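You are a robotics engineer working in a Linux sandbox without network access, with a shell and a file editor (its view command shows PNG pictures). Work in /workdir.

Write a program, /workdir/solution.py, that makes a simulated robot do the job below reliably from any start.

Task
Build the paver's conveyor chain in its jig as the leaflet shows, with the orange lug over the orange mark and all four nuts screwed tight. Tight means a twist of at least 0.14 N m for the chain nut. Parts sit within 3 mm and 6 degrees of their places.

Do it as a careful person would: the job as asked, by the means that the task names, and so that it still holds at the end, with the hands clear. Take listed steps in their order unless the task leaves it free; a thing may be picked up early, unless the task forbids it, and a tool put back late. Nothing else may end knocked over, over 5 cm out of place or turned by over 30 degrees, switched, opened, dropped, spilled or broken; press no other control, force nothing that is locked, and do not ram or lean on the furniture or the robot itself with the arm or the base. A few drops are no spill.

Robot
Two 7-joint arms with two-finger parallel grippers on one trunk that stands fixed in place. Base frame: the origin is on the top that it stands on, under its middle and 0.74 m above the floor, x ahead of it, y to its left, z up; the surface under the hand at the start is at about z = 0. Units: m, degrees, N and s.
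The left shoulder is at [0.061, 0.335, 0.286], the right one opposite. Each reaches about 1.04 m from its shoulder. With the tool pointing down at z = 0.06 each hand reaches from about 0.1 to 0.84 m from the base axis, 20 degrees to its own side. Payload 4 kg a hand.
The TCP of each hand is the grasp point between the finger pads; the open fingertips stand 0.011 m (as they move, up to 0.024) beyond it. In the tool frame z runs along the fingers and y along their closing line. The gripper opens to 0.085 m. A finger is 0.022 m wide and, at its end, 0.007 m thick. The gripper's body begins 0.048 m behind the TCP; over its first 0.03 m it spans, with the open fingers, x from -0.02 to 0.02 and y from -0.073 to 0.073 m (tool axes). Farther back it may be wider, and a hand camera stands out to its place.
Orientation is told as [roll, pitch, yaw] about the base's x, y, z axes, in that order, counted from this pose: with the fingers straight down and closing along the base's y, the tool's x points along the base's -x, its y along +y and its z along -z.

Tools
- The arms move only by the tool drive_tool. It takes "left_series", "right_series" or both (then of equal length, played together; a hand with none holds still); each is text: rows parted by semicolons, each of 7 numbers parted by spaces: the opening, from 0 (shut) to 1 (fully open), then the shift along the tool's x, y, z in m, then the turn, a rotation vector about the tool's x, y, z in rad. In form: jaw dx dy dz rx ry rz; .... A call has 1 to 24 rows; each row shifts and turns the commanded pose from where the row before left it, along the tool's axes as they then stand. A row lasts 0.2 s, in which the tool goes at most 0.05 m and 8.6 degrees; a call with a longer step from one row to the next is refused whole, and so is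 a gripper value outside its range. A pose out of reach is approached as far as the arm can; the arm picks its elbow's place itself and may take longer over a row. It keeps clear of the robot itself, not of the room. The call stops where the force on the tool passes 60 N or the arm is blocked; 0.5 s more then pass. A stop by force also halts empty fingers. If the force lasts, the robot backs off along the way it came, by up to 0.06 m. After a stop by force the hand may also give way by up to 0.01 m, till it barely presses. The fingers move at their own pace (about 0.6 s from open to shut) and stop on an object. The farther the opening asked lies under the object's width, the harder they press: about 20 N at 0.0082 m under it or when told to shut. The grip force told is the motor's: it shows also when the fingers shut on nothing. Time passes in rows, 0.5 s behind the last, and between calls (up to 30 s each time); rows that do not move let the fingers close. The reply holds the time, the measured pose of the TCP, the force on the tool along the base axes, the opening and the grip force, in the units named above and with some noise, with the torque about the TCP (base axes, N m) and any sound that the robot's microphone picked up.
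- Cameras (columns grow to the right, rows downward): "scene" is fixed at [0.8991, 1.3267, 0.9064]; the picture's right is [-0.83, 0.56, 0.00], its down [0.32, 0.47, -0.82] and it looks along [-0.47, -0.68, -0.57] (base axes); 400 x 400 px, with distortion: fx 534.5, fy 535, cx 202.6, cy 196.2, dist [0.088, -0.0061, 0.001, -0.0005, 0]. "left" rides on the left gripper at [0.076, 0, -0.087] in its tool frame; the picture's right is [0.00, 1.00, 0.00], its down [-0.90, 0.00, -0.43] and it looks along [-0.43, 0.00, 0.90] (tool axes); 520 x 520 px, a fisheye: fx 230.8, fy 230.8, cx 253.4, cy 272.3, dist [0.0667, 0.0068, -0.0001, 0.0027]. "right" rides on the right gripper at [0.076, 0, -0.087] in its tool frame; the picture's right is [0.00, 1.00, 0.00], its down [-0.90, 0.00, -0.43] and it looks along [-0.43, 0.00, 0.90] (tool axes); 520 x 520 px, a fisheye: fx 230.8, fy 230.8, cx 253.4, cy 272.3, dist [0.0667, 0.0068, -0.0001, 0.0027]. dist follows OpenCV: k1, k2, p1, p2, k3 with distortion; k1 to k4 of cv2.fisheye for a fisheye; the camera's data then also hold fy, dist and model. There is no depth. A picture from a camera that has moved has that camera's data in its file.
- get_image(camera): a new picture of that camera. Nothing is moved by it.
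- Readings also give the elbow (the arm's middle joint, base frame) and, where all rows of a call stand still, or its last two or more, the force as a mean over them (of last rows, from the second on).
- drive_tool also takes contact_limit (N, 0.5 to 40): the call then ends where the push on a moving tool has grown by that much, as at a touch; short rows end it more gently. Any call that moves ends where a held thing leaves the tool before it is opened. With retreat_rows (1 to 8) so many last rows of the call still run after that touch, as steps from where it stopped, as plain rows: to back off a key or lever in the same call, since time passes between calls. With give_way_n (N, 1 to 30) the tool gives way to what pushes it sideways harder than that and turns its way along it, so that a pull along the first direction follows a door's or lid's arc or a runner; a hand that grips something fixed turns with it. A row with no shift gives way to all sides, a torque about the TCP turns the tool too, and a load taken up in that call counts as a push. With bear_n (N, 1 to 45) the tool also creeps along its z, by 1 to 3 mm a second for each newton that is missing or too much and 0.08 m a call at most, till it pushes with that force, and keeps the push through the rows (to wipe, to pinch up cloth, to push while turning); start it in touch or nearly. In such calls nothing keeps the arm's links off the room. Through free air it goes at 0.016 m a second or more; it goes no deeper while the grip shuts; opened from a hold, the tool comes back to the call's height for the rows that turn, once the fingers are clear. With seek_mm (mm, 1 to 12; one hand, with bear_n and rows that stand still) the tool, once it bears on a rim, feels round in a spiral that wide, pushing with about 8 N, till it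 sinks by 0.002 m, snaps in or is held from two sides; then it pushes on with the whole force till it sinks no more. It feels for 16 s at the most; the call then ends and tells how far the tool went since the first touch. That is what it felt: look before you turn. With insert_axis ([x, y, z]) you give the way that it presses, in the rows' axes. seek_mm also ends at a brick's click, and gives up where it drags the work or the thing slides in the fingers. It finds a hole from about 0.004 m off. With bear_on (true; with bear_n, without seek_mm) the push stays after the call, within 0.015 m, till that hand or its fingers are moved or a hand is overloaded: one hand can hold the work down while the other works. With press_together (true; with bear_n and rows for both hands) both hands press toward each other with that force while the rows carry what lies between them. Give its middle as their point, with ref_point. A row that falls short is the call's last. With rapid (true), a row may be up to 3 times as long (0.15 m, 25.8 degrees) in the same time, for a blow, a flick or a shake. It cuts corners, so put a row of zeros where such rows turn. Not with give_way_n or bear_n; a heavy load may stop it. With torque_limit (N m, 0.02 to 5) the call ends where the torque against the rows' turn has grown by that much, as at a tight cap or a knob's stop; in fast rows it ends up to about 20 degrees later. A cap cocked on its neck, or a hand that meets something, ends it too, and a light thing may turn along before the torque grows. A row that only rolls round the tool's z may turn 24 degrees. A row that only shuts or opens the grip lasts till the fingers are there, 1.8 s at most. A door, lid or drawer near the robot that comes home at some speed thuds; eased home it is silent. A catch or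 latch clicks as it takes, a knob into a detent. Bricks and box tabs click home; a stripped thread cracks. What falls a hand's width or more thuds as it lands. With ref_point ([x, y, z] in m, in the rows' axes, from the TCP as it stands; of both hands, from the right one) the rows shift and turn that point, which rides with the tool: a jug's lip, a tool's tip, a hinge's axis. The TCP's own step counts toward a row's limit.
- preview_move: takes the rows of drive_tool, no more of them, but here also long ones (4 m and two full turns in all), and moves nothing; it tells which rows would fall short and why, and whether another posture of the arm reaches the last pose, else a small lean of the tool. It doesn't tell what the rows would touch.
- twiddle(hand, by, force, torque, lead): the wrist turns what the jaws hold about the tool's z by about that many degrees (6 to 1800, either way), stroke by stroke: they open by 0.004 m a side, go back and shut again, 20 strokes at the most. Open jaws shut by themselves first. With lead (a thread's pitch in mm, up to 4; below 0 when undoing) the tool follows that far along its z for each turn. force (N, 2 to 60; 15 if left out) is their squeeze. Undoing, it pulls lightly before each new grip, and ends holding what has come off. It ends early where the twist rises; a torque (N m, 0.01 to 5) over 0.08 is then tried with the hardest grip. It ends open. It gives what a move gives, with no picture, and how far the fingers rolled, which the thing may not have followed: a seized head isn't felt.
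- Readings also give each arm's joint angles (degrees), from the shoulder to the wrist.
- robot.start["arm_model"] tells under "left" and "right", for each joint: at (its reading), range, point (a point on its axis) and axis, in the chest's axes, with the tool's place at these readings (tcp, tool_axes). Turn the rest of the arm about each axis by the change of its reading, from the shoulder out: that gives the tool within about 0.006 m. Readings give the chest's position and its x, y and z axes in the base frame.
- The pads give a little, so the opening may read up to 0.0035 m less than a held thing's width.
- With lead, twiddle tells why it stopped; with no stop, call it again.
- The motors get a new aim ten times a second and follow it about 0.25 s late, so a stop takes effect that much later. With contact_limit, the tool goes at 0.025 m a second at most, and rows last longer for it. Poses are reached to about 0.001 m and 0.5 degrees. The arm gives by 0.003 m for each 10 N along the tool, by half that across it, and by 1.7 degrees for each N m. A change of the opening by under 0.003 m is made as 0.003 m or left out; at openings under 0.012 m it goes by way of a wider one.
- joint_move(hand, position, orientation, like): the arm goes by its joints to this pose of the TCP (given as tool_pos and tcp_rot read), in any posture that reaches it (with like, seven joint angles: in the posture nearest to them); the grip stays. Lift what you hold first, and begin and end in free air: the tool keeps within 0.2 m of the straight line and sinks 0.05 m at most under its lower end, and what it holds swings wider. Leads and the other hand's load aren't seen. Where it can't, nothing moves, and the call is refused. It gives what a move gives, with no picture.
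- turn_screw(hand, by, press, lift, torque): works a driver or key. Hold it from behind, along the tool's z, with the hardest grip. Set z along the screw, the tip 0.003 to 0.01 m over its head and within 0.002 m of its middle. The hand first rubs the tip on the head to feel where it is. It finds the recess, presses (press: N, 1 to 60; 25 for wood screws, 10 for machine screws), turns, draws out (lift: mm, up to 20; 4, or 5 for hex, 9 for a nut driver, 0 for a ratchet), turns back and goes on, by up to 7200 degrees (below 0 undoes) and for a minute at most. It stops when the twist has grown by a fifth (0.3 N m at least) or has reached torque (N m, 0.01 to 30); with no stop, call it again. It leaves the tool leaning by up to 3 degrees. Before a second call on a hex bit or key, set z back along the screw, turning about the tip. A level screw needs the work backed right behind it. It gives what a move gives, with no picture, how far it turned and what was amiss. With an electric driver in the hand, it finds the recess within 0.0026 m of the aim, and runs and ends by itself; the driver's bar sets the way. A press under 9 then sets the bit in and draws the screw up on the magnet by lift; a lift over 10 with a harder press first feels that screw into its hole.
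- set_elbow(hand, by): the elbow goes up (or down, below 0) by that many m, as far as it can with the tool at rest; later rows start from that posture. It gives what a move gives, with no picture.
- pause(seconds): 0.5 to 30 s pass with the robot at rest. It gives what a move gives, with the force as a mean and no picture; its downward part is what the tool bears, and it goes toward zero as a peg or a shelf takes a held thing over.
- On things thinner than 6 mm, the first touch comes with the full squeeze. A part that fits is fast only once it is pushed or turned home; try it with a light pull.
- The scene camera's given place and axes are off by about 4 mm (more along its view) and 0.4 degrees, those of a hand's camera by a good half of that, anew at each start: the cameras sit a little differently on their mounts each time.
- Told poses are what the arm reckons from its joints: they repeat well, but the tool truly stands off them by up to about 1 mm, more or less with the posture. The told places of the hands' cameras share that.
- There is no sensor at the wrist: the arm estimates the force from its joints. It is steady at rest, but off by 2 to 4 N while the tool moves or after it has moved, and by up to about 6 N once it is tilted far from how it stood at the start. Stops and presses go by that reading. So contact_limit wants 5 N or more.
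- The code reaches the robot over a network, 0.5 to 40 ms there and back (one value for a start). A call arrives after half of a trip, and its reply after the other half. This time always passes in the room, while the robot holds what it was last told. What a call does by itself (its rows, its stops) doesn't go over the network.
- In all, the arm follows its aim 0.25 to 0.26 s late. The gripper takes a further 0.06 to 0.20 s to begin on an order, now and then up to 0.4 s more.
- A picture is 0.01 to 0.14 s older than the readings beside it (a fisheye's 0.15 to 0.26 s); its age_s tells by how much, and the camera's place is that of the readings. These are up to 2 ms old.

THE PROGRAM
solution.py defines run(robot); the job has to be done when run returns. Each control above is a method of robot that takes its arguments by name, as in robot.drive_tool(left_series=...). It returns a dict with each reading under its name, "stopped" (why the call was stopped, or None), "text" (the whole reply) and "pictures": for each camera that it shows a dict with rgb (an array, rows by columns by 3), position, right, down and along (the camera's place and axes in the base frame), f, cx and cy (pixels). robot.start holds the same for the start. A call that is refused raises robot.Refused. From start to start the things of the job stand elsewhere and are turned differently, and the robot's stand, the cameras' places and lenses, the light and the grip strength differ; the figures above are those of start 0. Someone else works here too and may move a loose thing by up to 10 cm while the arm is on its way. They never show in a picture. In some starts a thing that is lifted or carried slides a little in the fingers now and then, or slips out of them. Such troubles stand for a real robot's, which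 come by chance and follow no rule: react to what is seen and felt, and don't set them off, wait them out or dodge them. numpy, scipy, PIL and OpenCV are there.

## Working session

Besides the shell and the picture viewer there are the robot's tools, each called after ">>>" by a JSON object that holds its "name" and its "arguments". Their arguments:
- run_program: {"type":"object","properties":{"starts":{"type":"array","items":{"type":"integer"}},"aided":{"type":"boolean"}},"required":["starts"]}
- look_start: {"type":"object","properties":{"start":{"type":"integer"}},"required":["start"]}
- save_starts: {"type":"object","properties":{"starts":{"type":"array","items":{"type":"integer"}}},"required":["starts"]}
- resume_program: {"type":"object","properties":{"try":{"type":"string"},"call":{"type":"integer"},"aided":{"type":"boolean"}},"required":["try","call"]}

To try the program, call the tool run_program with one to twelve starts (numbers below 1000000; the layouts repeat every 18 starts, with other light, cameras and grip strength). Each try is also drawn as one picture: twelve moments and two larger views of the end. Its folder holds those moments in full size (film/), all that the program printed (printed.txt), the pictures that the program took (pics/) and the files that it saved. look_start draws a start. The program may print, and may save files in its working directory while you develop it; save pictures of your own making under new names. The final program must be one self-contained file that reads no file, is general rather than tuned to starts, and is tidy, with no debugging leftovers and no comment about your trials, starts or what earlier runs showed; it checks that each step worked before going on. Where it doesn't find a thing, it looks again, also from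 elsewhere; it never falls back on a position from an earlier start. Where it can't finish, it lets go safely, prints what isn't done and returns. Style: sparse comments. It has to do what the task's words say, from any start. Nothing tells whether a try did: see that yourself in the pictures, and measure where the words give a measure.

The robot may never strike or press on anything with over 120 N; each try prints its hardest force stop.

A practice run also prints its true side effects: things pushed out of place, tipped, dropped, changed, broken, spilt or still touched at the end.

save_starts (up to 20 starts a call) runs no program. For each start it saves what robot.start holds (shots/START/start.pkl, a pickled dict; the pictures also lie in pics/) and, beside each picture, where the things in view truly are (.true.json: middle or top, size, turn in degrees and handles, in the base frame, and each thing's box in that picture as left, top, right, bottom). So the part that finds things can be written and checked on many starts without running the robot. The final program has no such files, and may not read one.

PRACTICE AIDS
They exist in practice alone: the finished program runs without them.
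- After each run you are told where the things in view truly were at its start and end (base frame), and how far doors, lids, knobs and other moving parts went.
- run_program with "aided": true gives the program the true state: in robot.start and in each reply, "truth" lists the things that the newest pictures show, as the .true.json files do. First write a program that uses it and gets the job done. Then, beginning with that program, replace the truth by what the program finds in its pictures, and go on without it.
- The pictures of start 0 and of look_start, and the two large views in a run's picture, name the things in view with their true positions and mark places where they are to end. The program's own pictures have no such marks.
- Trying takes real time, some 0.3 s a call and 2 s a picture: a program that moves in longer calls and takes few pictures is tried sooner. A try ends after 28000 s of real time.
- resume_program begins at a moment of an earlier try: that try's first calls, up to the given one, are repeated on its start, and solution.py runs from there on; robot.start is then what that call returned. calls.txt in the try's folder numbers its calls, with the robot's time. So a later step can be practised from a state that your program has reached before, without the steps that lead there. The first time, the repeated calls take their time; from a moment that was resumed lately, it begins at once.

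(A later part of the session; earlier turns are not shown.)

```bash
cd /workdir && wc -l src/*.py && cat src/10_geom.py src/15_parts.py
```

```text
  181 src/10_geom.py
   44 src/15_parts.py
  271 src/20_vision.py
  247 src/25_find.py
  150 src/27_stray.py
  250 src/30_arm.py
  163 src/40_plan.py
  532 src/50_job.py
 1838 total
"""Builds the paver's conveyor chain in its jig.

The hand cameras are calibrated on the jig. Parts are found and measured by fitting their
known shapes to picture edges, on the bench, in the fingers and after each is fitted.
Lengths are in m; angles are in degrees unless they are joint angles or rotation vectors.
"""
import functools
import itertools
from typing import NamedTuple

import cv2
import numpy as np
from scipy.spatial.transform import Rotation

UP = np.array([0.0, 0.0, 1.0])
TOOL_DOWN = np.diag([-1.0, 1.0, -1.0])


class Trouble(Exception):
    """A step did not work and may be tried again."""


# ---------------------------------------------------------------- geometry

def turn(vector):
    return cv2.Rodrigues(np.asarray(vector, float))[0]


def turn_vector(matrix):
    return Rotation.from_matrix(matrix).as_rotvec()


def about(axis, degrees):
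    return turn(np.eye(3)["xyz".index(axis)] * np.radians(degrees))


def swing(source, target):
    """The least turn that takes one unit vector to another, as a rotation vector."""
    axis = np.cross(source, target)
    sine = np.linalg.norm(axis)
    return axis * np.arctan2(sine, source @ target) / max(sine, 1e-9)


def norm(vectors):
    return np.linalg.norm(vectors, axis=-1)


def wrap(degrees, period=360):
    return (degrees + period / 2) % period - period / 2


class Pose:
    def __init__(self, p=(0, 0, 0), R=np.eye(3)):
        self.p, self.R = np.array(p, float), np.array(R, float)

    def __matmul__(self, other):
        return Pose(self(other.p), self.R @ other.R)

    def __call__(self, points):
        return np.asarray(points) @ self.R.T + self.p

    def local(self, points):
        return (np.asarray(points) - self.p) @ self.R

    def inverse(self):
        return Pose(-self.p @ self.R, self.R.T)

    def shifted(self, shift):
        return Pose(self.p + shift, self.R)

    def nudged(self, step):
        """Shifted by step[:3] and turned about its origin by step[3:], in its own axes."""
        return self @ Pose(step[:3], turn(step[3:]))

    @property
    def yaw(self):
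        return np.degrees(np.arctan2(self.R[1, 0], self.R[0, 0]))

    @property
    def heading(self):
        """Level axes whose y runs along this pose's y."""
        return about("z", np.degrees(np.arctan2(-self.R[0, 1], self.R[1, 1])))

    @property
    def tilt(self):
        return np.degrees(np.arccos(np.clip(self.R[2, 2], -1, 1)))


def level(x, y, z=0.0, yaw=0.0):
    return Pose((x, y, z), about("z", yaw))


def pointing_down(yaw, pitch=0.0):
    return about("z", yaw) @ TOOL_DOWN @ about("y", pitch)


class Solid:
    """A convex polygon grown by a radius and drawn out from z0 to z1, with bores (x, y, r)."""

    def __init__(self, corners, radius, z0, z1, bores=(), chamfer=0.0):
        self.corners = np.array(corners, float).reshape(-1, 2)
        self.sides = np.roll(self.corners, -1, axis=0) - self.corners
        self.radius, self.z0, self.z1 = radius, z0, z1
        self.bores, self.chamfer = bores, chamfer
        self.low = np.append(self.corners.min(0) - radius, z0)
        self.high = np.append(self.corners.max(0) + radius, z1)

    def distance(self, points):
        offset = points[..., None, :2] - self.corners
        along = (offset * self.sides).sum(-1) / np.maximum((self.sides ** 2).sum(-1), 1e-12)
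        flat = norm(offset - np.clip(along, 0, 1)[..., None] * self.sides).min(-1)
        if len(self.corners) > 2:
            left = self.sides[:, 0] * offset[..., 1] - self.sides[:, 1] * offset[..., 0]
            flat = np.where((left > 0).all(-1), -flat, flat)
        flat = flat - self.radius
        for x, y, r in self.bores:
            flat = np.maximum(flat, r - norm(points[..., :2] - (x, y)))
        tall = np.maximum(self.z0 - points[..., 2], points[..., 2] - self.z1)
        outside = np.hypot(np.maximum(flat, 0), np.maximum(tall, 0))
        return outside + np.minimum(np.maximum(flat, tall), 0)


def block(x0, x1, y0, y1, z0, z1, radius=0.0):
    x0, x1, y0, y1 = x0 + radius, x1 - radius, y0 + radius, y1 - radius
    return Solid([(x0, y0), (x1, y0), (x1, y1), (x0, y1)], radius, z0, z1)


class Body:
    def __init__(self, solids, pose=Pose()):
        self.solids, self.pose = solids, pose
        self.extent = max(norm(np.maximum(-solid.low, solid.high)) for solid in solids)

    def distance(self, points):
        points = self.pose.local(points)
        return np.min([solid.distance(points) for solid in self.solids], axis=0)


def rod(a, b, radius):
    a, b = np.array(a, float), np.array(b, float)
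    length = norm(b - a)
    return Body([Solid((0, 0), radius, 0, length)], Pose(a, turn(swing(UP, (b - a) / length))))


def gaps(balls, bodies, enough=0.03):
    """The least gap, up to what is enough, from each set of balls (x, y, z, radius) to each body."""
    flat = balls.reshape(-1, 4)
    found = np.full((*balls.shape[:-2], len(bodies)), enough)
    low, high = (flat[:, :3] - flat[:, 3:]).min(0), (flat[:, :3] + flat[:, 3:]).max(0)
    for index, body in enumerate(bodies):
        if norm(body.pose.p - np.clip(body.pose.p, low, high)) > body.extent + enough:
            continue
        local = body.pose.local(flat[:, :3])
        gap = np.full(len(flat), enough)
        for solid in body.solids:
            reach = flat[:, 3:] + enough
            near = ((local > solid.low - reach) & (local < solid.high + reach)).all(-1)
            if near.any():
                gap[near] = np.minimum(gap[near], solid.distance(local[near]) - flat[near, 3])
        found[..., index] = gap.reshape(balls.shape[:-1]).min(-1)
    return found


def clearance(balls, bodies):
    return gaps(balls, bodies).min(-1, initial=1.0)


def stack(poses):
    return Pose([pose.p for pose in poses], [pose.R for pose in poses])


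def sized(centres, radii):
    return np.concatenate([centres, np.broadcast_to(radii, centres.shape[:-1])[..., None]], -1)


def carried(pose, balls):
    """The balls as a pose, or each of a stack of poses, carries them."""
    return sized(balls[:, :3] @ np.swapaxes(pose.R, -1, -2) + pose.p[..., None, :], balls[:, 3])


def lowest(balls):
    return (balls[..., 2] - balls[..., 3]).min(-1)

# ---------------------------------------------------------------- the parts

PITCH, PLATE = 0.064, 0.006
HOLES = [(-PITCH / 2, 0), (PITCH / 2, 0)]
BASE_TOP, DECK_TOP, RACK_TOP = 0.01, 0.016, 0.013
THREAD_LENGTH, LEAD = 0.0104, 0.00175


def plate(bore=None):
    return Solid(HOLES, 0.018, 0, PLATE, [(x, y, bore) for x, y in HOLES] if bore else [])


SHAPES = {
    "pin link": [plate()] + [Solid(hole, 0.006, PLATE, 0.064, chamfer=0.001) for hole in HOLES],
    "bushed link": [plate(0.0067)] + [Solid(hole, 0.01, PLATE, 0.038, [(*hole, 0.0067)], 0.0008)
                                      for hole in HOLES],
    "roller": [Solid((0, 0), 0.016, 0, 0.025, [(0, 0, 0.0108)], 0.0005)],
    "inner bar": [plate(0.0108)],
    "outer bar": [plate(0.007)],
    "lug bar": [plate(0.007), Solid([(-0.016, 0.013), (0.016, 0.013), (0, 0.031)], 0.009, 0, PLATE,
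                                    [(0, 0.029, 0.005)])],
    "nut": [Solid([(0.01097 * np.cos(a), 0.01097 * np.sin(a)) for a in np.arange(6) * np.pi / 3],
                  0, 0, 0.011, [(0, 0, 0.0065)], 0.0006)],
}
COUNTS = {"pin link": 2, "bushed link": 3, "roller": 6, "inner bar": 3, "outer bar": 1, "lug bar": 1, "nut": 4}
SYMMETRY = {**dict.fromkeys(SHAPES, 180), "roller": 1, "lug bar": 360, "nut": 60}
MARK = block(0.0335, 0.094, 0.033, 0.0445, BASE_TOP, BASE_TOP)
POSTS = [Solid((side * 2.5 * PITCH, 0), 0.006, DECK_TOP, 0.052, chamfer=0.001) for side in (-1, 1)]
JIG = [block(-0.21, 0.21, -0.05, 0.05, 0, BASE_TOP, 0.008), MARK, *POSTS,
       block(-0.1855, 0.1855, -0.028, 0.028, BASE_TOP, DECK_TOP),
       *[block(x - 0.0524, x + 0.0524, -0.0203, 0.0203, DECK_TOP, DECK_TOP) for x in (-PITCH, PITCH)]]
DECK = [block(-0.1855, 0.1855, -0.028, 0.028, 0, DECK_TOP - 0.0005), *POSTS]
PAGE = block(-0.215, 0.215, -0.297, 0, -0.0005, 0)
LEAFLET = [block(-0.223, 0.223, -0.25, 0.006, 0, 0.305)]
RIMS = {"pin link": [DECK_TOP], "bushed link": [0.074, 0.052], "roller": [0.054], "inner bar": [0.054],
        "outer bar": [0.074], "lug bar": [0.074], "nut": [0.074]}
RECIPE = [
    *[("pin link", u, BASE_TOP) for u in (1, -1)],
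    *[("bushed link", u, DECK_TOP) for u in (0, 2, -2)],
    *[("roller", u, DECK_TOP + PLATE) for u in (2.5, 1.5, 0.5, -0.5, -1.5, -2.5)],
    *[("inner bar", u, 0.047) for u in (2, 0, -2)],
    ("outer bar", -1, 0.054), ("lug bar", 1, 0.054),
    *[("nut", u, 0.06) for u in (1.5, 0.5, -0.5, -1.5)]]
```

```bash
cd /workdir && cat src/20_vision.py
```

```text
# ---------------------------------------------------------------- seeing

class View:
    """One picture with its camera; a hand camera also knows where its own fingers are."""

    def __init__(self, picture, tool=None, opening=None, mount_error=np.zeros(6)):
        axes = np.array([picture["right"], picture["down"], picture["along"]], float).T
        self.told = Pose(picture["position"], turn(turn_vector(axes)))
        self.camera = self.told.nudged(mount_error)
        self.focal = np.array([picture["f"], picture.get("fy", picture["f"])], float)
        self.centre = np.array([picture["cx"], picture["cy"]], float)
        self.dist, self.fisheye = picture["dist"], picture.get("model") == "fisheye"
        self.tool = tool
        rgb = np.asarray(picture["rgb"], np.float32)
        self.size = np.array(rgb.shape[1::-1])
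        self.frame, self.fingers = self.masks(rgb, opening)
        self.open = self.frame & (1 - cv2.dilate(self.fingers, np.ones((5, 5), np.uint8)))
        self.rgb = rgb / np.median(rgb[self.open > 0].mean(-1))
        red, green, blue = np.moveaxis(self.rgb, -1, 0)
        self.tones = np.dstack([(red + green + blue) / 3, 0.8 * (red - blue), green - (red + blue) / 2])

    def masks(self, rgb, opening):
        frame, fingers = np.ones(rgb.shape[:2], np.uint8), np.zeros(rgb.shape[:2], np.uint8)
        if self.fisheye:
            lit = np.argwhere(cv2.blur(rgb.max(-1), (5, 5)) > 14)[:, ::-1]
            frame[:] = 0
            cv2.fillConvexPoly(frame, cv2.convexHull(lit.astype(np.int32)), 1)
        frame = cv2.erode(frame, np.ones((13, 13), np.uint8), borderValue=0)
        if self.tool is not None:
            for box in gripper_boxes(opening):
                grid = np.array(list(itertools.product(*[np.linspace(*span, 4) for span in box])))
                hull = cv2.convexHull(self.project(self.tool(grid)).astype(np.int32))
                cv2.fillConvexPoly(fingers, hull, 1)
        return frame, fingers

    def project(self, points):
        x, y, z = np.moveaxis(self.camera.local(points), -1, 0)
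        k = self.dist
        if self.fisheye:
            radius = np.hypot(x, y) + 1e-12
            angle = np.minimum(np.arctan2(radius, z), 1.6)
            s = angle ** 2
            scale = angle * (1 + s * (k[0] + s * (k[1] + s * (k[2] + s * k[3])))) / radius
        else:
            z = np.maximum(z, 1e-3)
            s = np.minimum((x ** 2 + y ** 2) / z ** 2, 1.0)
            scale = (1 + s * (k[0] + s * k[1])) / z
        return self.centre + self.focal * np.stack([x * scale, y * scale], -1)

    @staticmethod
    def pick(image, pixels, method=cv2.INTER_LINEAR):
        pixels = np.asarray(pixels, np.float32)
        flat = pixels if pixels.ndim == 3 else pixels[:, None]
        values = cv2.remap(image, flat[..., 0], flat[..., 1], method)
        return values if pixels.ndim == 3 else values[:, 0]

    def shows(self, points):
        pixels = self.project(points)
        shown = self.pick(self.frame, pixels, cv2.INTER_NEAREST) > 0
        if self.tool is not None:
            behind = self.tool.local(points)[..., 0] < 0.02
            shown &= ~(behind & (self.pick(self.fingers, pixels, cv2.INTER_NEAREST) > 0))
        return shown

    def quality(self, points):
        """Greater for points that are seen from near by and from above."""
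        sight = self.camera.p - points
        return sight[..., 2] ** 2 / norm(sight) ** 5

    def colours(self, points):
        return self.pick(self.rgb, self.project(points))


def gripper_boxes(opening):
    """Boxes in the tool frame that cover the gripper as its camera sees it."""
    tip, half = fingertip(opening), opening / 2
    finger = [((-0.012, 0.012), (half - 0.001, half + 0.009), (tip - 0.04, tip + 0.0015)),
              ((-0.012, 0.012), (half, half + 0.016), (tip - 0.04, tip - 0.015)),
              ((-0.018, 0.021), (half - 0.001, half + 0.034), (tip - 0.06, tip - 0.036)),
              ((-0.018, 0.021), (0.7 * half, 0.075), (-0.07, tip - 0.055)),
              ((-0.018, 0.024), (0.0, 0.08), (-0.11, -0.05))]
    return finger + [(x, (-y[1], -y[0]), z) for x, y, z in finger]


def arc(centre, radius, first, last, spacing):
    count = max(int(round(radius * (last - first) / spacing)), 0)
    angles = first + (np.arange(count) + 0.5) * (last - first) / max(count, 1)
    outward = np.column_stack([np.cos(angles), np.sin(angles)])
    return centre + radius * outward, outward


def rims(solid, spacing):
    """Points and outward normals round a solid's outline and its bores."""
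    if len(solid.corners) == 1:
        pieces = [arc(solid.corners[0], solid.radius, 0, 2 * np.pi, spacing)]
    else:
        facing = np.arctan2(-solid.sides[:, 0], solid.sides[:, 1])
        pieces = []
        for corner, side, before, angle in zip(solid.corners, solid.sides, np.roll(facing, 1), facing):
            pieces.append(arc(corner, solid.radius, before, before + (angle - before) % (2 * np.pi), spacing))
            count = max(int(norm(side) / spacing), 1)
            outward = np.tile([np.cos(angle), np.sin(angle)], (count, 1))
            along = (np.arange(count)[:, None] + 0.5) / count
            pieces.append((corner + along * side + solid.radius * outward, outward))
    for x, y, r in solid.bores:
        points, outward = arc((x, y), r, 0, 2 * np.pi, spacing)
        pieces.append((points, -outward))
    return [np.vstack(column) for column in zip(*pieces)]


def contours(solid, eye, spacing):
    """A solid's edges and flanks from an eye: points, directions, points just outside."""
    def lifted(flat, z):
        return np.column_stack([flat, np.broadcast_to(z, len(flat))])

    flat, outward = rims(solid, spacing)
    along = lifted(outward[:, ::-1] * (-1, 1), 0)
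    if solid.z0 == solid.z1:
        return [(lifted(flat, solid.z0), along, lifted(flat, solid.z0 + 0.001))]
    bevel = solid.chamfer
    insets = (0, bevel) if bevel > 0.0007 else (bevel / 2,)
    levels = [(inset, solid.z1 - bevel + inset, -3e-4) for inset in insets] + [(0, solid.z0, 3e-4)]
    pieces = [(lifted(flat - inset * outward, z), along, lifted(flat + 3e-4 * outward, z + inward))
              for inset, z, inward in levels]
    if len(solid.corners) == 1:
        sight = eye[:2] - solid.corners[0]
        if norm(sight) > 2 * solid.radius:
            spread = np.arccos(solid.radius / norm(sight))
            heights = np.arange(solid.z0 + 0.003, solid.z1 - 0.002, 1.5 * spacing)
            for angle in np.arctan2(sight[1], sight[0]) + np.array([-spread, spread]):
                outward = np.tile([np.cos(angle), np.sin(angle)], (len(heights), 1))
                flat = solid.corners[0] + solid.radius * outward
                pieces.append((lifted(flat, heights), np.tile(UP, (len(heights), 1)),
                               lifted(flat + 3e-4 * outward, heights)))
    return pieces


def unhidden(points, eye, bodies):
    sight = (eye - points) / norm(eye - points)[:, None]
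    steps = np.concatenate([[0, 0.001, 0.002, 0.004], np.arange(0.007, 0.13, 0.004)])
    rays = points[:, None] + steps[:, None] * sight[:, None]
    low, high = rays.min((0, 1)), rays.max((0, 1))
    clear = np.ones(len(points), bool)
    for body in bodies:
        if norm(body.pose.p - np.clip(body.pose.p, low, high)) > body.extent:
            continue
        samples = body.pose.local(rays)
        for solid in body.solids:
            near = ((samples > solid.low) & (samples < solid.high)).all(-1)
            if near.any():
                clear[np.nonzero(near)[0][solid.distance(samples[near]) < -1e-4]] = False
    return clear


def all_contours(body, eye, spacing):
    pieces = [piece for solid in body.solids for piece in contours(solid, body.pose.local(eye), spacing)]
    return [np.vstack(column) for column in zip(*pieces)]


def visible_edges(view, body, others=(), spacing=0.002, near=None):
    """The body's edge points that the view can show, and their directions, in the body's frame."""
    points, along, outside = all_contours(body, view.camera.p, spacing)
    seen = view.shows(body.pose(points))
    if near is not None:
        seen &= norm(body.pose(points)[:, :2] - near[:2]) < 0.14
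    if seen.any():
        seen[seen] = unhidden(body.pose(outside[seen]), view.camera.p, [body, *others])
    return points[seen], along[seen]


def edge_strength(view, pixels, normals, offsets):
    """Contrast across the normals at each offset (px) along them."""
    def tones(shift):
        return view.pick(view.tones, pixels[:, None] + (offsets + shift)[:, None] * normals[:, None])
    before, after = tones(-0.8), tones(0.8)
    return norm(after - before) / (0.5 + (before[..., 0] + after[..., 0]) / 4)


def across(view, points, along):
    pixels = view.project(points)
    tangent = view.project(points + 1e-4 * along) - pixels
    return pixels, tangent[..., ::-1] * (-1, 1) / (norm(tangent)[..., None] + 1e-9)


def match_edges(view, points, along, window):
    """For each edge point: the offset (px) of a picture edge, its weight, and px per m of shift."""
    pixels, normals = across(view, points, along)
    offsets = np.arange(-window - 0.5, window + 0.6, 0.5)
    strength = edge_strength(view, pixels, normals, offsets)
    left, middle, right = strength[:, :-2], strength[:, 1:-1], strength[:, 2:]
    merit = np.sqrt(middle) * np.exp(-0.5 * (offsets[1:-1] / window) ** 2)
    merit = merit * ((middle >= left) & (middle > right))
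    best = np.arange(len(points)), merit.argmax(1)
    bend = np.minimum(left[best] - 2 * middle[best] + right[best], -1e-6)
    offset = offsets[best[1] + 1] + np.clip(0.25 * (left[best] - right[best]) / bend, -0.25, 0.25)
    weight = np.clip((middle[best] - 0.04) / 0.12, 0, 1) * (merit[best] > 0)
    slopes = [((view.project(points + 1e-4 * axis) - pixels) * normals).sum(-1) for axis in np.eye(3)]
    return offset, weight, np.column_stack(slopes) / 1e-4


def leverage(pose, points, slopes):
    """How each edge offset changes with a nudge of the pose that carries the points."""
    slopes = slopes @ pose.R
    return np.hstack([slopes, np.cross(pose.local(points), slopes)])


def robust_step(jacobian, offsets, weights, scale, spread, so_far):
    """Least squares that discounts outliers and keeps so_far + step within about the spread."""
    step, prior = np.zeros(len(spread)), 1 / np.asarray(spread, float) ** 2
    for softness in (3, 1.5, 1, 1):
        w = weights / (1 + ((offsets - jacobian @ step) / (softness * scale)) ** 2) ** 2
        step = np.linalg.solve(jacobian.T @ (w[:, None] * jacobian) + np.diag(prior),
                               jacobian.T @ (w * offsets) - prior * so_far)
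    return step


def fit(views, body, freedom, others=(), riders=(), axes=np.eye(3), windows=(4, 2.5, 1.5, 1.5), near=None):
    """Moves a body onto the picture edges; returns its pose and the share of its edges found.

    freedom holds the spread allowed for shifts along and turns about the axes. The others
    only hide edges; the riders move with the body. With near, only edges round that point count.
    """
    pose, so_far = body.pose, np.zeros(6)
    spread = np.maximum(freedom, 1e-7)
    for index, window in enumerate(windows):
        if index == 0 or (index == len(windows) - 2 and not riders):
            group = [Body(body.solids, pose), *riders]
            edges = []
            for view, member in itertools.product(views, group):
                hiding = [other for other in (*group, *others) if other is not member]
                points, along = visible_edges(view, member, hiding, near=near)
                if len(points) > 8:
                    edges.append((view, pose.local(member.pose(points)), along @ member.pose.R.T @ pose.R))
            if not edges:
                return pose, 0.0
        found = [(pose(points), *match_edges(view, pose(points), along @ pose.R.T, window))
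                 for view, points, along in edges]
        points, offsets, weights, slopes = (np.concatenate(column) for column in zip(*found))
        jacobian = leverage(Pose(pose.p, axes), points, slopes)
        step = robust_step(jacobian, offsets, weights, 0.5 * window, spread, so_far)
        pose, so_far = Pose(pose.p + axes @ step[:3], turn(axes @ step[3:]) @ pose.R), so_far + step
    return pose, float(np.mean(weights * (np.abs(offsets - jacobian @ step) < 1.0)))


def best_fit(views, body, freedom, others, reach, windows=(2.5, 1.5, 1.5), spins=(0,)):
    """The best of the fits that begin at the body's pose and on a ring round it."""
    shifts = [np.zeros(3)] + [reach * about("z", angle)[:, 0] for angle in range(0, 360, 60)]
    starts = [Pose(body.pose.p + shift, about("z", spin) @ body.pose.R) for shift in shifts for spin in spins]
    return max((fit(views, Body(body.solids, start), freedom, others, windows=windows) for start in starts),
               key=lambda found: found[1])


def calibrate(views, body):
    """Finds the camera's mounting error and the body's place on the bench from several views."""
    pose, mount, moved = body.pose, np.zeros(6), np.zeros(6)
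    spread = [0.01] * 3 + [0.02] * 3 + [0.05, 0.05, 1e-7, 1e-7, 1e-7, 0.1]
    for window in (10, 8, 5, 3, 2, 1.5, 1.5):
        found = []
        for view in views:
            points, along = visible_edges(view, Body(body.solids, pose), spacing=0.004)
            offsets, weights, slopes = match_edges(view, pose(points), along @ pose.R.T, window)
            jacobian = [-leverage(view.camera, pose(points), slopes), leverage(pose, pose(points), slopes)]
            found.append((np.hstack(jacobian), offsets, weights))
        jacobian, offsets, weights = (np.concatenate(column) for column in zip(*found))
        step = robust_step(jacobian, offsets, weights, 0.5 * window, spread, np.append(mount, moved))
        mount, moved, pose = mount + step[:6], moved + step[6:], pose.nudged(step[6:])
        for view in views:
            view.camera = view.told.nudged(mount)
    return mount, pose, float(np.mean(weights * (np.abs(offsets) < 1.0)))
```

```bash
cd /workdir && cat src/50_job.py
```

```text
# ---------------------------------------------------------------- the job

# Places of the hands as wrist distance and heading from the shoulder, TCP height and tool yaw.
PARKS = {"left": [(0.36, 70, 0.3, 150), (0.45, 60, 0.25, 180), (0.45, 75, 0.25, 90)],
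         "right": [(0.26, -10, 0.5, 300), (0.27, 0, 0.48, 220), (0.27, 10, 0.45, 120)]}
SURVEY = {"left": [(0.27, -25, 0.22, 90), (0.26, -72, 0.22, 110), (0.48, -62, 0.22, 150), (0.43, -18, 0.22, 180),
                   (0.54, 8, 0.22, 180), (0.47, 33, 0.22, 180), (0.27, 40, 0.22, 120)],
          "right": [(0.44, 80, 0.22, 90), (0.27, 66, 0.22, 140), (0.27, 45, 0.22, 180)]}
BACK_WALL = block(-1, 1, -1, -0.39, 0, 0.43)
BEHIND_JIG = block(-1, 1, -1, -0.125, 0, 0.28)


class Workplace:
    """What is known of the bench, and how the hands get about and look at it."""

    def __init__(self, robot):
        self.robot = robot
        self.hands = [Hand(robot, "right"), Hand(robot, "left")]
        self.busy = list(self.hands)
        self.jig = self.leaflet = None
        self.furniture, self.rack, self.loose, self.mounted = [], [], [], []

    def room(self):
        return self.furniture + self.rack + self.loose + self.mounted

    def missing(self):
        counts = {kind: count - sum(part.kind == kind for part in self.loose + self.mounted)
                  for kind, count in COUNTS.items()}
        return {kind: count for kind, count in counts.items() if count > 0}

    def other(self, hand):
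        return self.hands[hand is self.hands[0]]

    def cross(self, hand, goal, then=()):
        return hand.travel(goal, self.room(), TRUNK + self.other(hand).bodies(), then)

    def park(self, hand):
        if any(self.cross(hand, hand.linkage.from_polar(*place)) for place in PARKS[hand.name]):
            self.busy.remove(hand)

    def go(self, hand, goal, then=()):
        """Parks the other hand and brings this one to the goal; False if there is no way."""
        if self.other(hand) in self.busy:
            self.park(self.other(hand))
        if hand not in self.busy:
            self.busy.append(hand)
        return self.cross(hand, goal, then)

    def look(self, hand):
        hand.drive([hand.aim])
        picture = self.robot.get_image(camera=hand.name)["pictures"][hand.name]
        return View(picture, hand.pose, hand.width, hand.mount_error)

    def tour(self, hand, poses):
        return [self.look(hand) for pose in poses if self.go(hand, pose)]

    def learn(self):
        self.spot_jig()
        views = []
        for hand in self.hands:
            views += self.calibrate_on_jig(hand)
            views += self.tour(hand, [hand.linkage.from_polar(*place) for place in SURVEY[hand.name]])
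        self.loose = self.search(views, self.missing())
        bars = [part.pose.p for part in self.loose if part.pose.p[2] > RACK_TOP / 2]
        if bars:
            u, v, _ = self.jig.local(bars).T
            self.rack = [Body([block(u.min() - 0.045, u.max() + 0.045, np.median(v) - 0.034,
                                     np.median(v) + 0.034, 0, RACK_TOP)], self.jig)]

    def spot_jig(self):
        pictures = self.robot.start["pictures"]
        views = [View(pictures["scene"])] + [View(pictures[hand.name], hand.pose, hand.width) for hand in self.hands]
        self.jig = find_jig(views)
        for yaw in (90, 180, 270):
            if self.jig is None:
                hand = self.hands[1]
                views += self.tour(hand, [hand.linkage.from_polar(0.3, -20, 0.4, yaw)])
                self.jig = find_jig(views)
        if self.jig is None:
            raise Trouble("the jig is not to be seen")
        self.furniture = [Body([BEHIND_JIG, BACK_WALL], self.jig)]

    def calibrate_on_jig(self, hand):
        views = []
        for height in (0.12, 0.15, 0.18):
            poses = []
            for u, yaw in ((0.05, 65), (0.05, 155), (-0.07, 245), (-0.07, 335)):
                pose = Pose(self.jig((u, 0, height)), pointing_down(self.jig.yaw + yaw))
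                relative = hand.linkage.polar(pose)[3]
                poses.append(Pose(pose.p, about("z", np.clip(relative, 20, 340) - relative) @ pose.R))
            views += self.tour(hand, sorted(poses, key=lambda pose: -hand.linkage.polar(pose)[3]))
            if len(views) < 3:
                continue
            hand.mount_error, jig, support = calibrate(views, Body(JIG, find_jig(views) or self.jig))
            if support > 0.5:
                self.jig, self.leaflet = jig, find_leaflet(views, jig) or self.leaflet
                self.furniture = [Body(JIG, jig), Body([BACK_WALL], jig), self.leaflet or Body([BEHIND_JIG], jig)]
                if self.leaflet or height > 0.16:
                    return views
        raise Trouble("the jig does not look as it should")

    def search(self, views, wanted):
        eyes = np.array([view.camera.p for view in views])
        reach = 0.05 + 0.7 * eyes[:, 2].max()
        known = TRUNK + self.furniture + self.loose + self.mounted
        return Search(views, eyes.min(0) - reach, eyes.max(0) + reach).parts(wanted, known)

    def measure_loose(self, view, part):
        """Fits a loose part to the view; False if it is not there."""
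        others = [Body(DECK, self.jig)] + [other for other in self.loose + self.mounted if other is not part]
        if len(visible_edges(view, part, others)[0]) < 0.4 * len(features(part.kind)[0][1]):
            return True
        pose, support = fit([view], part, ON_BENCH, others, windows=(6, 3, 1.5, 1.5))
        if support < 0.6 or norm(pose.p - part.pose.p) > 0.001:
            again = best_fit([view], part, ON_BENCH, others, 0.003, spins=part.spins())
            pose, support = again if again[1] > support else (pose, support)
        if support > 0.38:
            part.pose = pose
        return support > 0.38

    def review(self, view, focus):
        """Measures the loose parts round a point afresh, and forgets those that have gone."""
        self.loose = [part for part in self.loose
                      if norm((part.pose.p - focus)[:2]) > 0.13 or self.measure_loose(view, part)]

    def look_round(self, point, yaws):
        """Views of a point on the bench from several sides."""
        def ease(hand):
            return abs(hand.linkage.distance(point) - 0.42) + 0.1 * (hand not in self.busy)

        views = []
        for hand in sorted(self.hands, key=ease):
            ahead = hand.linkage.polar(hand.aim)[3] < 180
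            for yaw in (yaws if ahead else yaws[::-1]) if len(views) < 3 else ():
                for back, height in ((0, 0.15), (0.05, 0.17), (0.1, 0.2), (0.16, 0.22)):
                    spot = point + back * self.jig.R[:, 1] * np.sign(0.05 - self.jig.local(point)[1])
                    distance, heading, *_ = hand.linkage.polar(Pose(spot, TOOL_DOWN))
                    hand.opening = FULL_OPENING
                    found = self.tour(hand, [hand.linkage.from_polar(np.clip(distance, 0.265, 0.66), heading, height, yaw)])
                    views += found
                    if found:
                        break
        return views

    def hunt(self, kind, point, hints):
        """Looks for the missing parts of a kind round a point, then all over the bench."""
        tiles = self.jig([(u, v, 0) for u in (-0.4, -0.16, 0.08, 0.32, 0.52) for v in (-0.07, 0.18)])
        tiles = [point, *sorted(tiles, key=lambda tile: norm(tile - point))]
        for yaws, tile in itertools.product(((70, 180, 290), (30, 130, 240)), tiles):
            views = self.look_round(tile, yaws)
            if len(views) < 2:
                continue
            self.review(max(views, key=lambda view: view.quality(tile * (1, 1, 0))), tile)
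            for lost, count in self.missing().items():
                for _ in range(count):
                    poses = [part.pose for part in self.search(views, {lost: 2})] + hints * (lost == kind)
                    search = StraySearch(views, self.jig, self.loose + self.mounted, self.leaflet)
                    self.loose += filter(None, [search.find(lost, tile, 0.2, poses)])
            if kind not in self.missing():
                return True
        return False

    def landings(self, part):
        """Free places for the part, each with the cost of taking it from there with the arm nearest the jig."""
        fitter = min(self.hands, key=lambda hand: hand.linkage.distance(self.jig.p))
        spots = self.jig([(u, v, 0) for u in np.arange(-0.35, 0.43, 0.02) for v in np.arange(-0.15, 0.21, 0.02)])
        spots = spots[abs(fitter.linkage.distance(spots) - 0.44) < 0.16]
        bodies = TRUNK + [body for body in self.room() if body is not part]
        room = clearance(sized(spots + 0.005 * UP, rim_balls(part.kind)[:, 0].max() + 0.012)[:, None], bodies)
        chosen = []
        for index in np.argsort(0.02 * norm(spots - self.jig.p) - room):
            if room[index] > 0 and all(norm(spots[index] - spot) > 0.06 for spot in chosen):
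                chosen.append(spots[index])
        poses = [level(*spot[:2], 0, yaw) for spot in chosen[:24] for yaw in ANY_YAW]
        if not poses:
            return []
        pinch = PINCHES[part.kind][0]
        grasps = [variant @ tool for pose in poses for variant in alike(part.kind, pose) for tool, _ in pinch.tools((0,))]
        costs = station_costs(fitter, grasps, pinch, bodies).reshape(len(poses), -1).min(1)
        return [(pose, cost) for pose, cost in zip(poses, costs) if cost < 2]

    def jig_in(self, view, focus, held=()):
        pose, support = fit([view], Body(JIG, self.jig), (0.003, 0.003, 0.002, 0, 0, 0.005), [*held, *self.loose],
                            self.mounted, near=focus)
        if support < 0.3:
            raise Trouble("the jig is not seen well")
        return pose

    def nearby(self, focus, held=()):
        """The fitted parts round a point, each with the bodies that may hide it."""
        return [(part, [Body(DECK, self.jig), *held, *[other for other in self.mounted if other is not part]])
                for part in self.mounted if norm((part.pose.p - focus)[:2]) < 0.1]

    def track_chain(self, view, focus, held=()):
        """Brings the jig and the parts on it into line with the picture."""
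        pose = self.jig_in(view, focus, held)
        shift, self.jig = pose @ self.jig.inverse(), pose
        for part in self.mounted:
            part.pose = shift @ part.pose
        for part, others in self.nearby(focus, held):
            spin = 0 if part.kind == "roller" else 0.003
            found, support = fit([view], part, (2e-4, 2e-4, 0, 0, 0, spin), others, windows=(2.5, 1.5, 1.5))
            if support > 0.3:
                part.pose = found

    def inspect(self, focus, new=()):
        """Measures the chain round a point afresh from several sides, and returns the views."""
        views = self.look_round(focus, (70, 180, 290))
        for view in views:
            view.camera = self.jig @ self.jig_in(view, focus, new).inverse() @ view.camera
        for part, others in self.nearby(focus, new):
            found, support = best_fit(views, part, part.play(), others, 0.0015)
            if support > 0.3:
                part.pose = found
        return views

    def seat(self, kind, u, z):
        """Where a part belongs, going by the pins and bushes as they stand."""
        nominal = self.jig @ level(u * PITCH, 0, z)
        if kind == "pin link":
            return nominal
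        carrier = "bushed link" if kind in ("roller", "inner bar") else "pin link"
        pegs = [part.pose((*hole, 0)) for part in self.mounted if part.kind == carrier for hole in HOLES]
        pegs = np.array(pegs + [self.jig((*post.corners[0], 0)) for post in POSTS if carrier == "pin link"])
        holes = nominal([(0, 0, 0)] if kind in ("roller", "nut") else [(*hole, 0) for hole in HOLES])
        mates = np.array([pegs[norm((pegs - hole)[:, :2]).argmin()] for hole in holes])
        along = mates[-1] - mates[0] if len(mates) > 1 else nominal.R[:, 0]
        return level(*mates.mean(0)[:2], nominal.p[2], np.degrees(np.arctan2(along[1], along[0])))


def sits(kind, pose, seat):
    off = seat.inverse() @ pose
    turned = kind not in ("roller", "nut") and abs(wrap(off.yaw, SYMMETRY[kind])) > 4
    return norm(off.p[:2]) < 0.0028 and abs(off.p[2]) < 0.0022 and off.tilt < 4 and not turned


def require(why, what):
    if why:
        raise Trouble(f"{what} was stopped ({why})")


class Job(Workplace):
    def __init__(self, robot):
        super().__init__(robot)
        self.plan = self.held = self.last_seen = None
        self.tightened = False

    # ---- taking and leaving parts

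    def choose(self, kind, seat):
        """The best plan for a part of this kind. One that lies on the jig goes first."""
        def best(plans):
            return cheapest(plan._replace(cost=plan.cost + 0.5 * (plan.hand not in self.busy))
                            for plan in plans if plan)

        parts, bodies = [part for part in self.loose if part.kind == kind], TRUNK + self.room()
        parts = [part for part in parts if (abs(self.jig.local(part.pose.p)[:2]) < (0.23, 0.05)).all()] or parts
        pairs = list(itertools.product(self.hands, parts))
        plan = best(fitting_plan(hand, part, seat, bodies) for hand, part in pairs)
        if plan is None or plan.cost > STAGING_COST + 1:
            plan = best([plan] + [staging_plan(hand, part, self.landings(part), bodies) for hand, part in pairs])
        plan = plan or best(dragging_plan(hand, part, bodies, self.loose) for hand, part in pairs)
        if plan is None:
            self.last_seen = parts[0].pose.p
            self.loose.remove(parts[0])
            raise Trouble(f"no {kind} can be taken as it seems to lie")
        return plan

    def approach(self, hand, goal):
        """Brings the hand over a pose to which it can then be lowered."""
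        if self.go(hand, hand.hover(goal), then=[goal]):
            return True
        hand.shunned.append(goal)
        return False

    def fetch(self, plan):
        hand, part, pinch = plan.hand, plan.part, plan.pinch
        part.pose, self.last_seen, hand.opening = plan.source, plan.source.p, pinch.opening
        if not self.approach(hand, plan.source @ plan.tool):
            raise Trouble(f"there is no way to the {part.kind}")
        view = self.look(hand)
        self.review(view, part.pose.p)
        if self.missing():
            self.loose += [found for found in self.search([view], self.missing()) if self.measure_loose(view, found)]
        if part not in self.loose or norm(part.pose.p - plan.source.p) > 0.008:
            raise Trouble(f"the {part.kind} has moved")
        grasp = part.pose @ plan.tool
        if station_costs(hand, [grasp], pinch, TRUNK + self.room())[0] == np.inf:
            raise Trouble(f"something is in the way of the {part.kind}")
        self.loose.remove(part)
        hand.shunned.append(grasp)
        why = hand.lower(grasp, limit=10)
        require(hand.pose.p[2] > grasp.p[2] + 0.002 and why, f"reaching for the {part.kind}")
        if why:
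            hand.drive([hand.aim.shifted(0.0015 * UP)])
        hand.jaws(0)
        self.plan, self.held = plan, hand.pose.inverse() @ part.pose
        self.held.p[1] = plan.tool.inverse().p[1]
        hand.load = carried(self.held, rim_balls(part.kind)[::2])
        self.check_grip()
        hand.shunned.pop()
        self.lift()

    def drag(self, plan):
        hand, part = plan.hand, plan.part
        hand.opening, self.last_seen = 0, part.pose.p + plan.target.p
        if not self.approach(hand, plan.tool):
            raise Trouble(f"there is no way to the {part.kind}")
        self.loose.remove(part)
        hand.shunned.append(plan.tool)
        if hand.lower(plan.tool.shifted(-0.008 * UP), [0.008, 0.004], limit=6):
            hand.drive([hand.aim.shifted(k / 8 * plan.target.p) for k in range(9)], bear_n=9)

    def lift(self, threaded=True):
        """Lifts the held part: off a pin it is undone or drawn by feel."""
        hand, part = self.plan.hand, self.plan.part
        pose = hand.pose @ self.held
        on_chain = pose.p[2] < 0.075 and (abs(self.jig.local(pose.p)[:2]) < (0.2, 0.02)).all()
        if threaded and on_chain and part.kind == "nut" and pose.p[2] > 0.056 and pose.tilt < 15:
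            for _ in range(5):
                if hand.twiddle(-1, 0.5)[1] or hand.pose(self.held.p)[2] > 0.076:
                    break
            hand.jaws(0)
        require(hand.rise(**({"contact_limit": 25} if on_chain else {})), f"lifting the {part.kind}")
        self.check_grip()

    def holding(self):
        hand = self.plan.hand
        return hand.opening == 0 and abs(hand.width - self.plan.pinch.width) < 0.004

    def check_grip(self):
        if not self.holding():
            raise Trouble(f"the {self.plan.part.kind} is not in the fingers")

    def release(self):
        plan, self.plan = self.plan, None
        self.last_seen = plan.hand.pose.p
        plan.hand.jaws(max(plan.pinch.opening, plan.hand.width + 0.008))
        plan.hand.load = plan.hand.load[:0]
        require(plan.hand.rise(), "drawing the hand back")

    def put_down(self):
        """Stands the held part on a free spot, or lowers it where it is if there is no way to one."""
        hand, part = self.plan.hand, self.plan.part
        landings, goal = self.landings(part), None
        for _ in range(6 if landings else 0):
            plan = with_landing(self.plan._replace(tool=self.held.inverse()), landings, TRUNK + self.room())
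            if plan.cost < np.inf and self.approach(hand, plan.target @ plan.tool):
                goal = plan.target @ plan.tool
                break
        hand.lower((goal or hand.aim.shifted(-lowest(hand.shape(hand.aim)) * UP)).shifted(-0.0005 * UP), limit=8)
        kept = self.holding()
        self.release()
        if goal and kept and plan.target.tilt < 30:
            part.pose = Pose(plan.target.p * (1, 1, 0), turn(swing(plan.target.R[:, 2], UP)) @ plan.target.R)
            self.loose.append(part)

    # ---- fitting parts

    def sight(self, attempt):
        """Carries the part to where the camera sees both it and its place."""
        hand, goal = self.plan.hand, self.plan.target @ self.held.inverse()
        hover = hand.hover(goal)
        for (ahead, aside), side in itertools.product(((0.045, 0.03), (0.02, 0.04), (0, 0.05), (0, 0)), (1, -1)):
            offset = hover.heading @ (ahead, aside * side * (-1) ** attempt, 0)
            if self.go(hand, hover.shifted(offset), then=[hover, goal]):
                return self.look(hand)
        hand.shunned.append(goal)
        raise Trouble("there is no way to the jig")

    def measure_held(self, view):
        """Finds the part in the fingers: as it was taken, unless it has clearly slid or swung."""
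        self.check_grip()
        part, axes = self.plan.part, view.tool.heading
        nut, spin = part.kind == "nut", {"roller": 0, "pin link": 0.1, "nut": 0.1}.get(part.kind, 0.02)
        freedom = (0.003, 0.001, 0, 0, 0, spin) if nut else (0.003, 0.001, 0.0005, 0.005, 0.02, spin)
        part.pose, support = fit([view], Part(part.kind, view.tool @ self.held), freedom,
                                 axes=axes, windows=(8, 4, 2, 1.5, 1.5))
        least = support + 0.1
        pivot = view.tool @ Pose((fingertip(self.plan.pinch.width) - 0.004) * UP)
        for x, z, pitch in itertools.product((-0.005, 0.005), (0, 0.005), () if nut else (-20, -7, 7, 20)):
            start = pivot @ Pose((x, 0, z), about("y", pitch)) @ pivot.inverse() @ view.tool @ self.held
            pose, found = fit([view], Part(part.kind, start), (0.01, 0.001, 0.005, 0.005, 0.3, spin),
                              axes=axes, windows=(12, 8, 4, 2, 1.5, 1.5))
            if found > least:
                part.pose, support, least = pose, found, found
        if support < 0.3:
            raise Trouble(f"the {part.kind} is not seen in the fingers")
        self.held = view.tool.inverse() @ part.pose
        self.plan.hand.load = carried(self.held, rim_balls(part.kind)[::2])

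    def mount(self, kind, u, z):
        plan, hand, part = self.plan, self.plan.hand, self.plan.part
        for attempt in range(2):
            view = self.sight(attempt)
            self.measure_held(view)
            self.track_chain(view, plan.target.p, [part])
            seat = self.seat(kind, u, z)
            spin = part.pose.yaw - seat.yaw
            seat = seat @ level(0, 0, 0, spin if kind in ("roller", "nut") else 180 * round(spin / 180))
            goal = seat @ self.held.inverse()
            slanted = kind == "nut" and goal.tilt < 175
            if slanted or station_costs(hand, [goal], plan.pinch, TRUNK + self.room())[0] == np.inf:
                raise Trouble(f"the {kind} can't be fitted as it is held")
            if self.screw(hand, goal) if kind == "nut" else self.slide(hand, goal, np.array(RIMS[kind]) - z):
                self.release()
                return self.confirm(hand, Part(kind, seat), u, z)
            self.check_grip()
            self.lift(threaded=False)
        hand.shunned.append(goal)
        self.put_down()
        self.inspect(seat.p)
        raise Trouble(f"the {kind} does not go on")

    def slide(self, hand, goal, rims):
        """Lowers the part over its pins or into its pocket; False if it meets their rims."""
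        if hand.lower(goal, rims) and self.holding():
            if hand.pose.p[2] - goal.p[2] > rims[-1] - 0.0035:
                return False
            if hand.pose.p[2] - goal.p[2] > 0.002:
                hand.drive(straight(hand.aim, Pose(hand.aim.p * (1, 1, 0) + goal.p * UP, hand.aim.R)),
                           contact_limit=15, give_way_n=3)
        return True

    def screw(self, hand, goal):
        """Starts the nut on its thread and runs it down; False if it misses the pin."""
        hand.lower(goal.shifted(0.006 * UP), [0.008, 0.004], limit=6)
        if not (-0.003 < hand.pose.p[2] - goal.p[2] - THREAD_LENGTH < 0.001 and self.holding()):
            return False
        axis, left = hand.pose(self.held.p)[:2], THREAD_LENGTH
        for _ in range(6):
            turns, why = hand.twiddle(1, 0.25)
            left -= LEAD * turns
            if why:
                self.tightened = "twist" in why and left < 0.001
                break
            height = np.clip(hand.pose.p[2] - goal.p[2], 0.001, max(left, 0) + 0.002)
            hand.drive(straight(hand.aim, Pose((*axis, goal.p[2] + height), hand.pose.heading @ TOOL_DOWN)))
        return True

    def confirm(self, hand, part, u, z):
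        """Looks at the part that was let go, and from all sides at a link or where there is doubt."""
        view = self.look(hand)
        self.track_chain(view, part.pose.p, [part])
        if "link" in part.kind or not self.seated([view], part, u, z):
            if not self.seated(self.inspect(part.pose.p, [part]), part, u, z):
                raise Trouble(f"the {part.kind} is not seen in its place")
        self.loose.append(part)

    def seated(self, views, part, u, z):
        seat, others = self.seat(part.kind, u, z), [Body(DECK, self.jig), *self.mounted]
        part.pose = level(*seat.p, part.pose.yaw)
        part.pose, support = best_fit(views, part, part.play(), others, 0.0015, spins=part.spins())
        free, better = fit(views, part, part.play() + (0, 0, 0.004, 0.05, 0.05, 0), others,
                           windows=(6, 4, 2.5, 1.5, 1.5))
        return support > 0.4 and sits(part.kind, free if better > support + 0.1 else part.pose, seat)

    # ---- the whole job

    def free_hands(self):
        if self.plan is not None:
            if self.holding() and not self.plan.hand.rise(contact_limit=25):
                self.put_down()
            else:
                self.release()
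        for hand in self.busy:
            hand.rise()

    def adopt(self, kind, seat):
        """Counts a part that sits in this place as fitted."""
        for part in self.loose:
            if part.kind == kind and sits(kind, part.pose, seat) and (self.tightened or kind != "nut"):
                self.loose.remove(part)
                self.mounted.append(Part(kind, level(*part.pose.p[:2], seat.p[2], part.pose.yaw)))
                return True
        return False

    def step(self, kind, u, z):
        self.tightened = False
        for _ in range(25):
            try:
                self.free_hands()
                seat = self.seat(kind, u, z)
                if self.adopt(kind, seat):
                    return
                if kind in self.missing():
                    if self.hunt(kind, self.last_seen, [seat]):
                        continue
                    break
                self.tightened = False
                plan = self.choose(kind, seat)
                if plan.pinch is FINGERTIPS:
                    self.drag(plan)
                elif plan.target is None:
                    self.fetch(plan)
                    self.put_down()
                else:
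                    self.fetch(plan)
                    self.mount(kind, u, z)
            except (Trouble, self.robot.Refused) as trouble:
                print(f"Trying again: {trouble}.")
        raise Trouble(f"a {kind} is not to be found" if kind in self.missing() else f"the {kind} would not go on")

    def build(self):
        self.learn()
        self.last_seen = self.jig.p
        for step in RECIPE:
            self.step(*step)

    def finish(self):
        """Lets go of whatever is held and takes the hands away."""
        for _ in range(3):
            try:
                self.free_hands()
                for hand in self.busy[:] if self.jig else []:
                    self.park(hand)
                return
            except (Trouble, self.robot.Refused) as trouble:
                print(f"Trying again: {trouble}.")


def run(robot):
    job = Job(robot)
    try:
        job.build()
        print("The chain is built and its nuts are tight.")
    except (Trouble, robot.Refused) as trouble:
        left = ", ".join(kind for kind, _, _ in RECIPE[len(job.mounted):])
        print(f"Not done: {trouble}. Still to be fitted: {left}.")
    job.finish()
```

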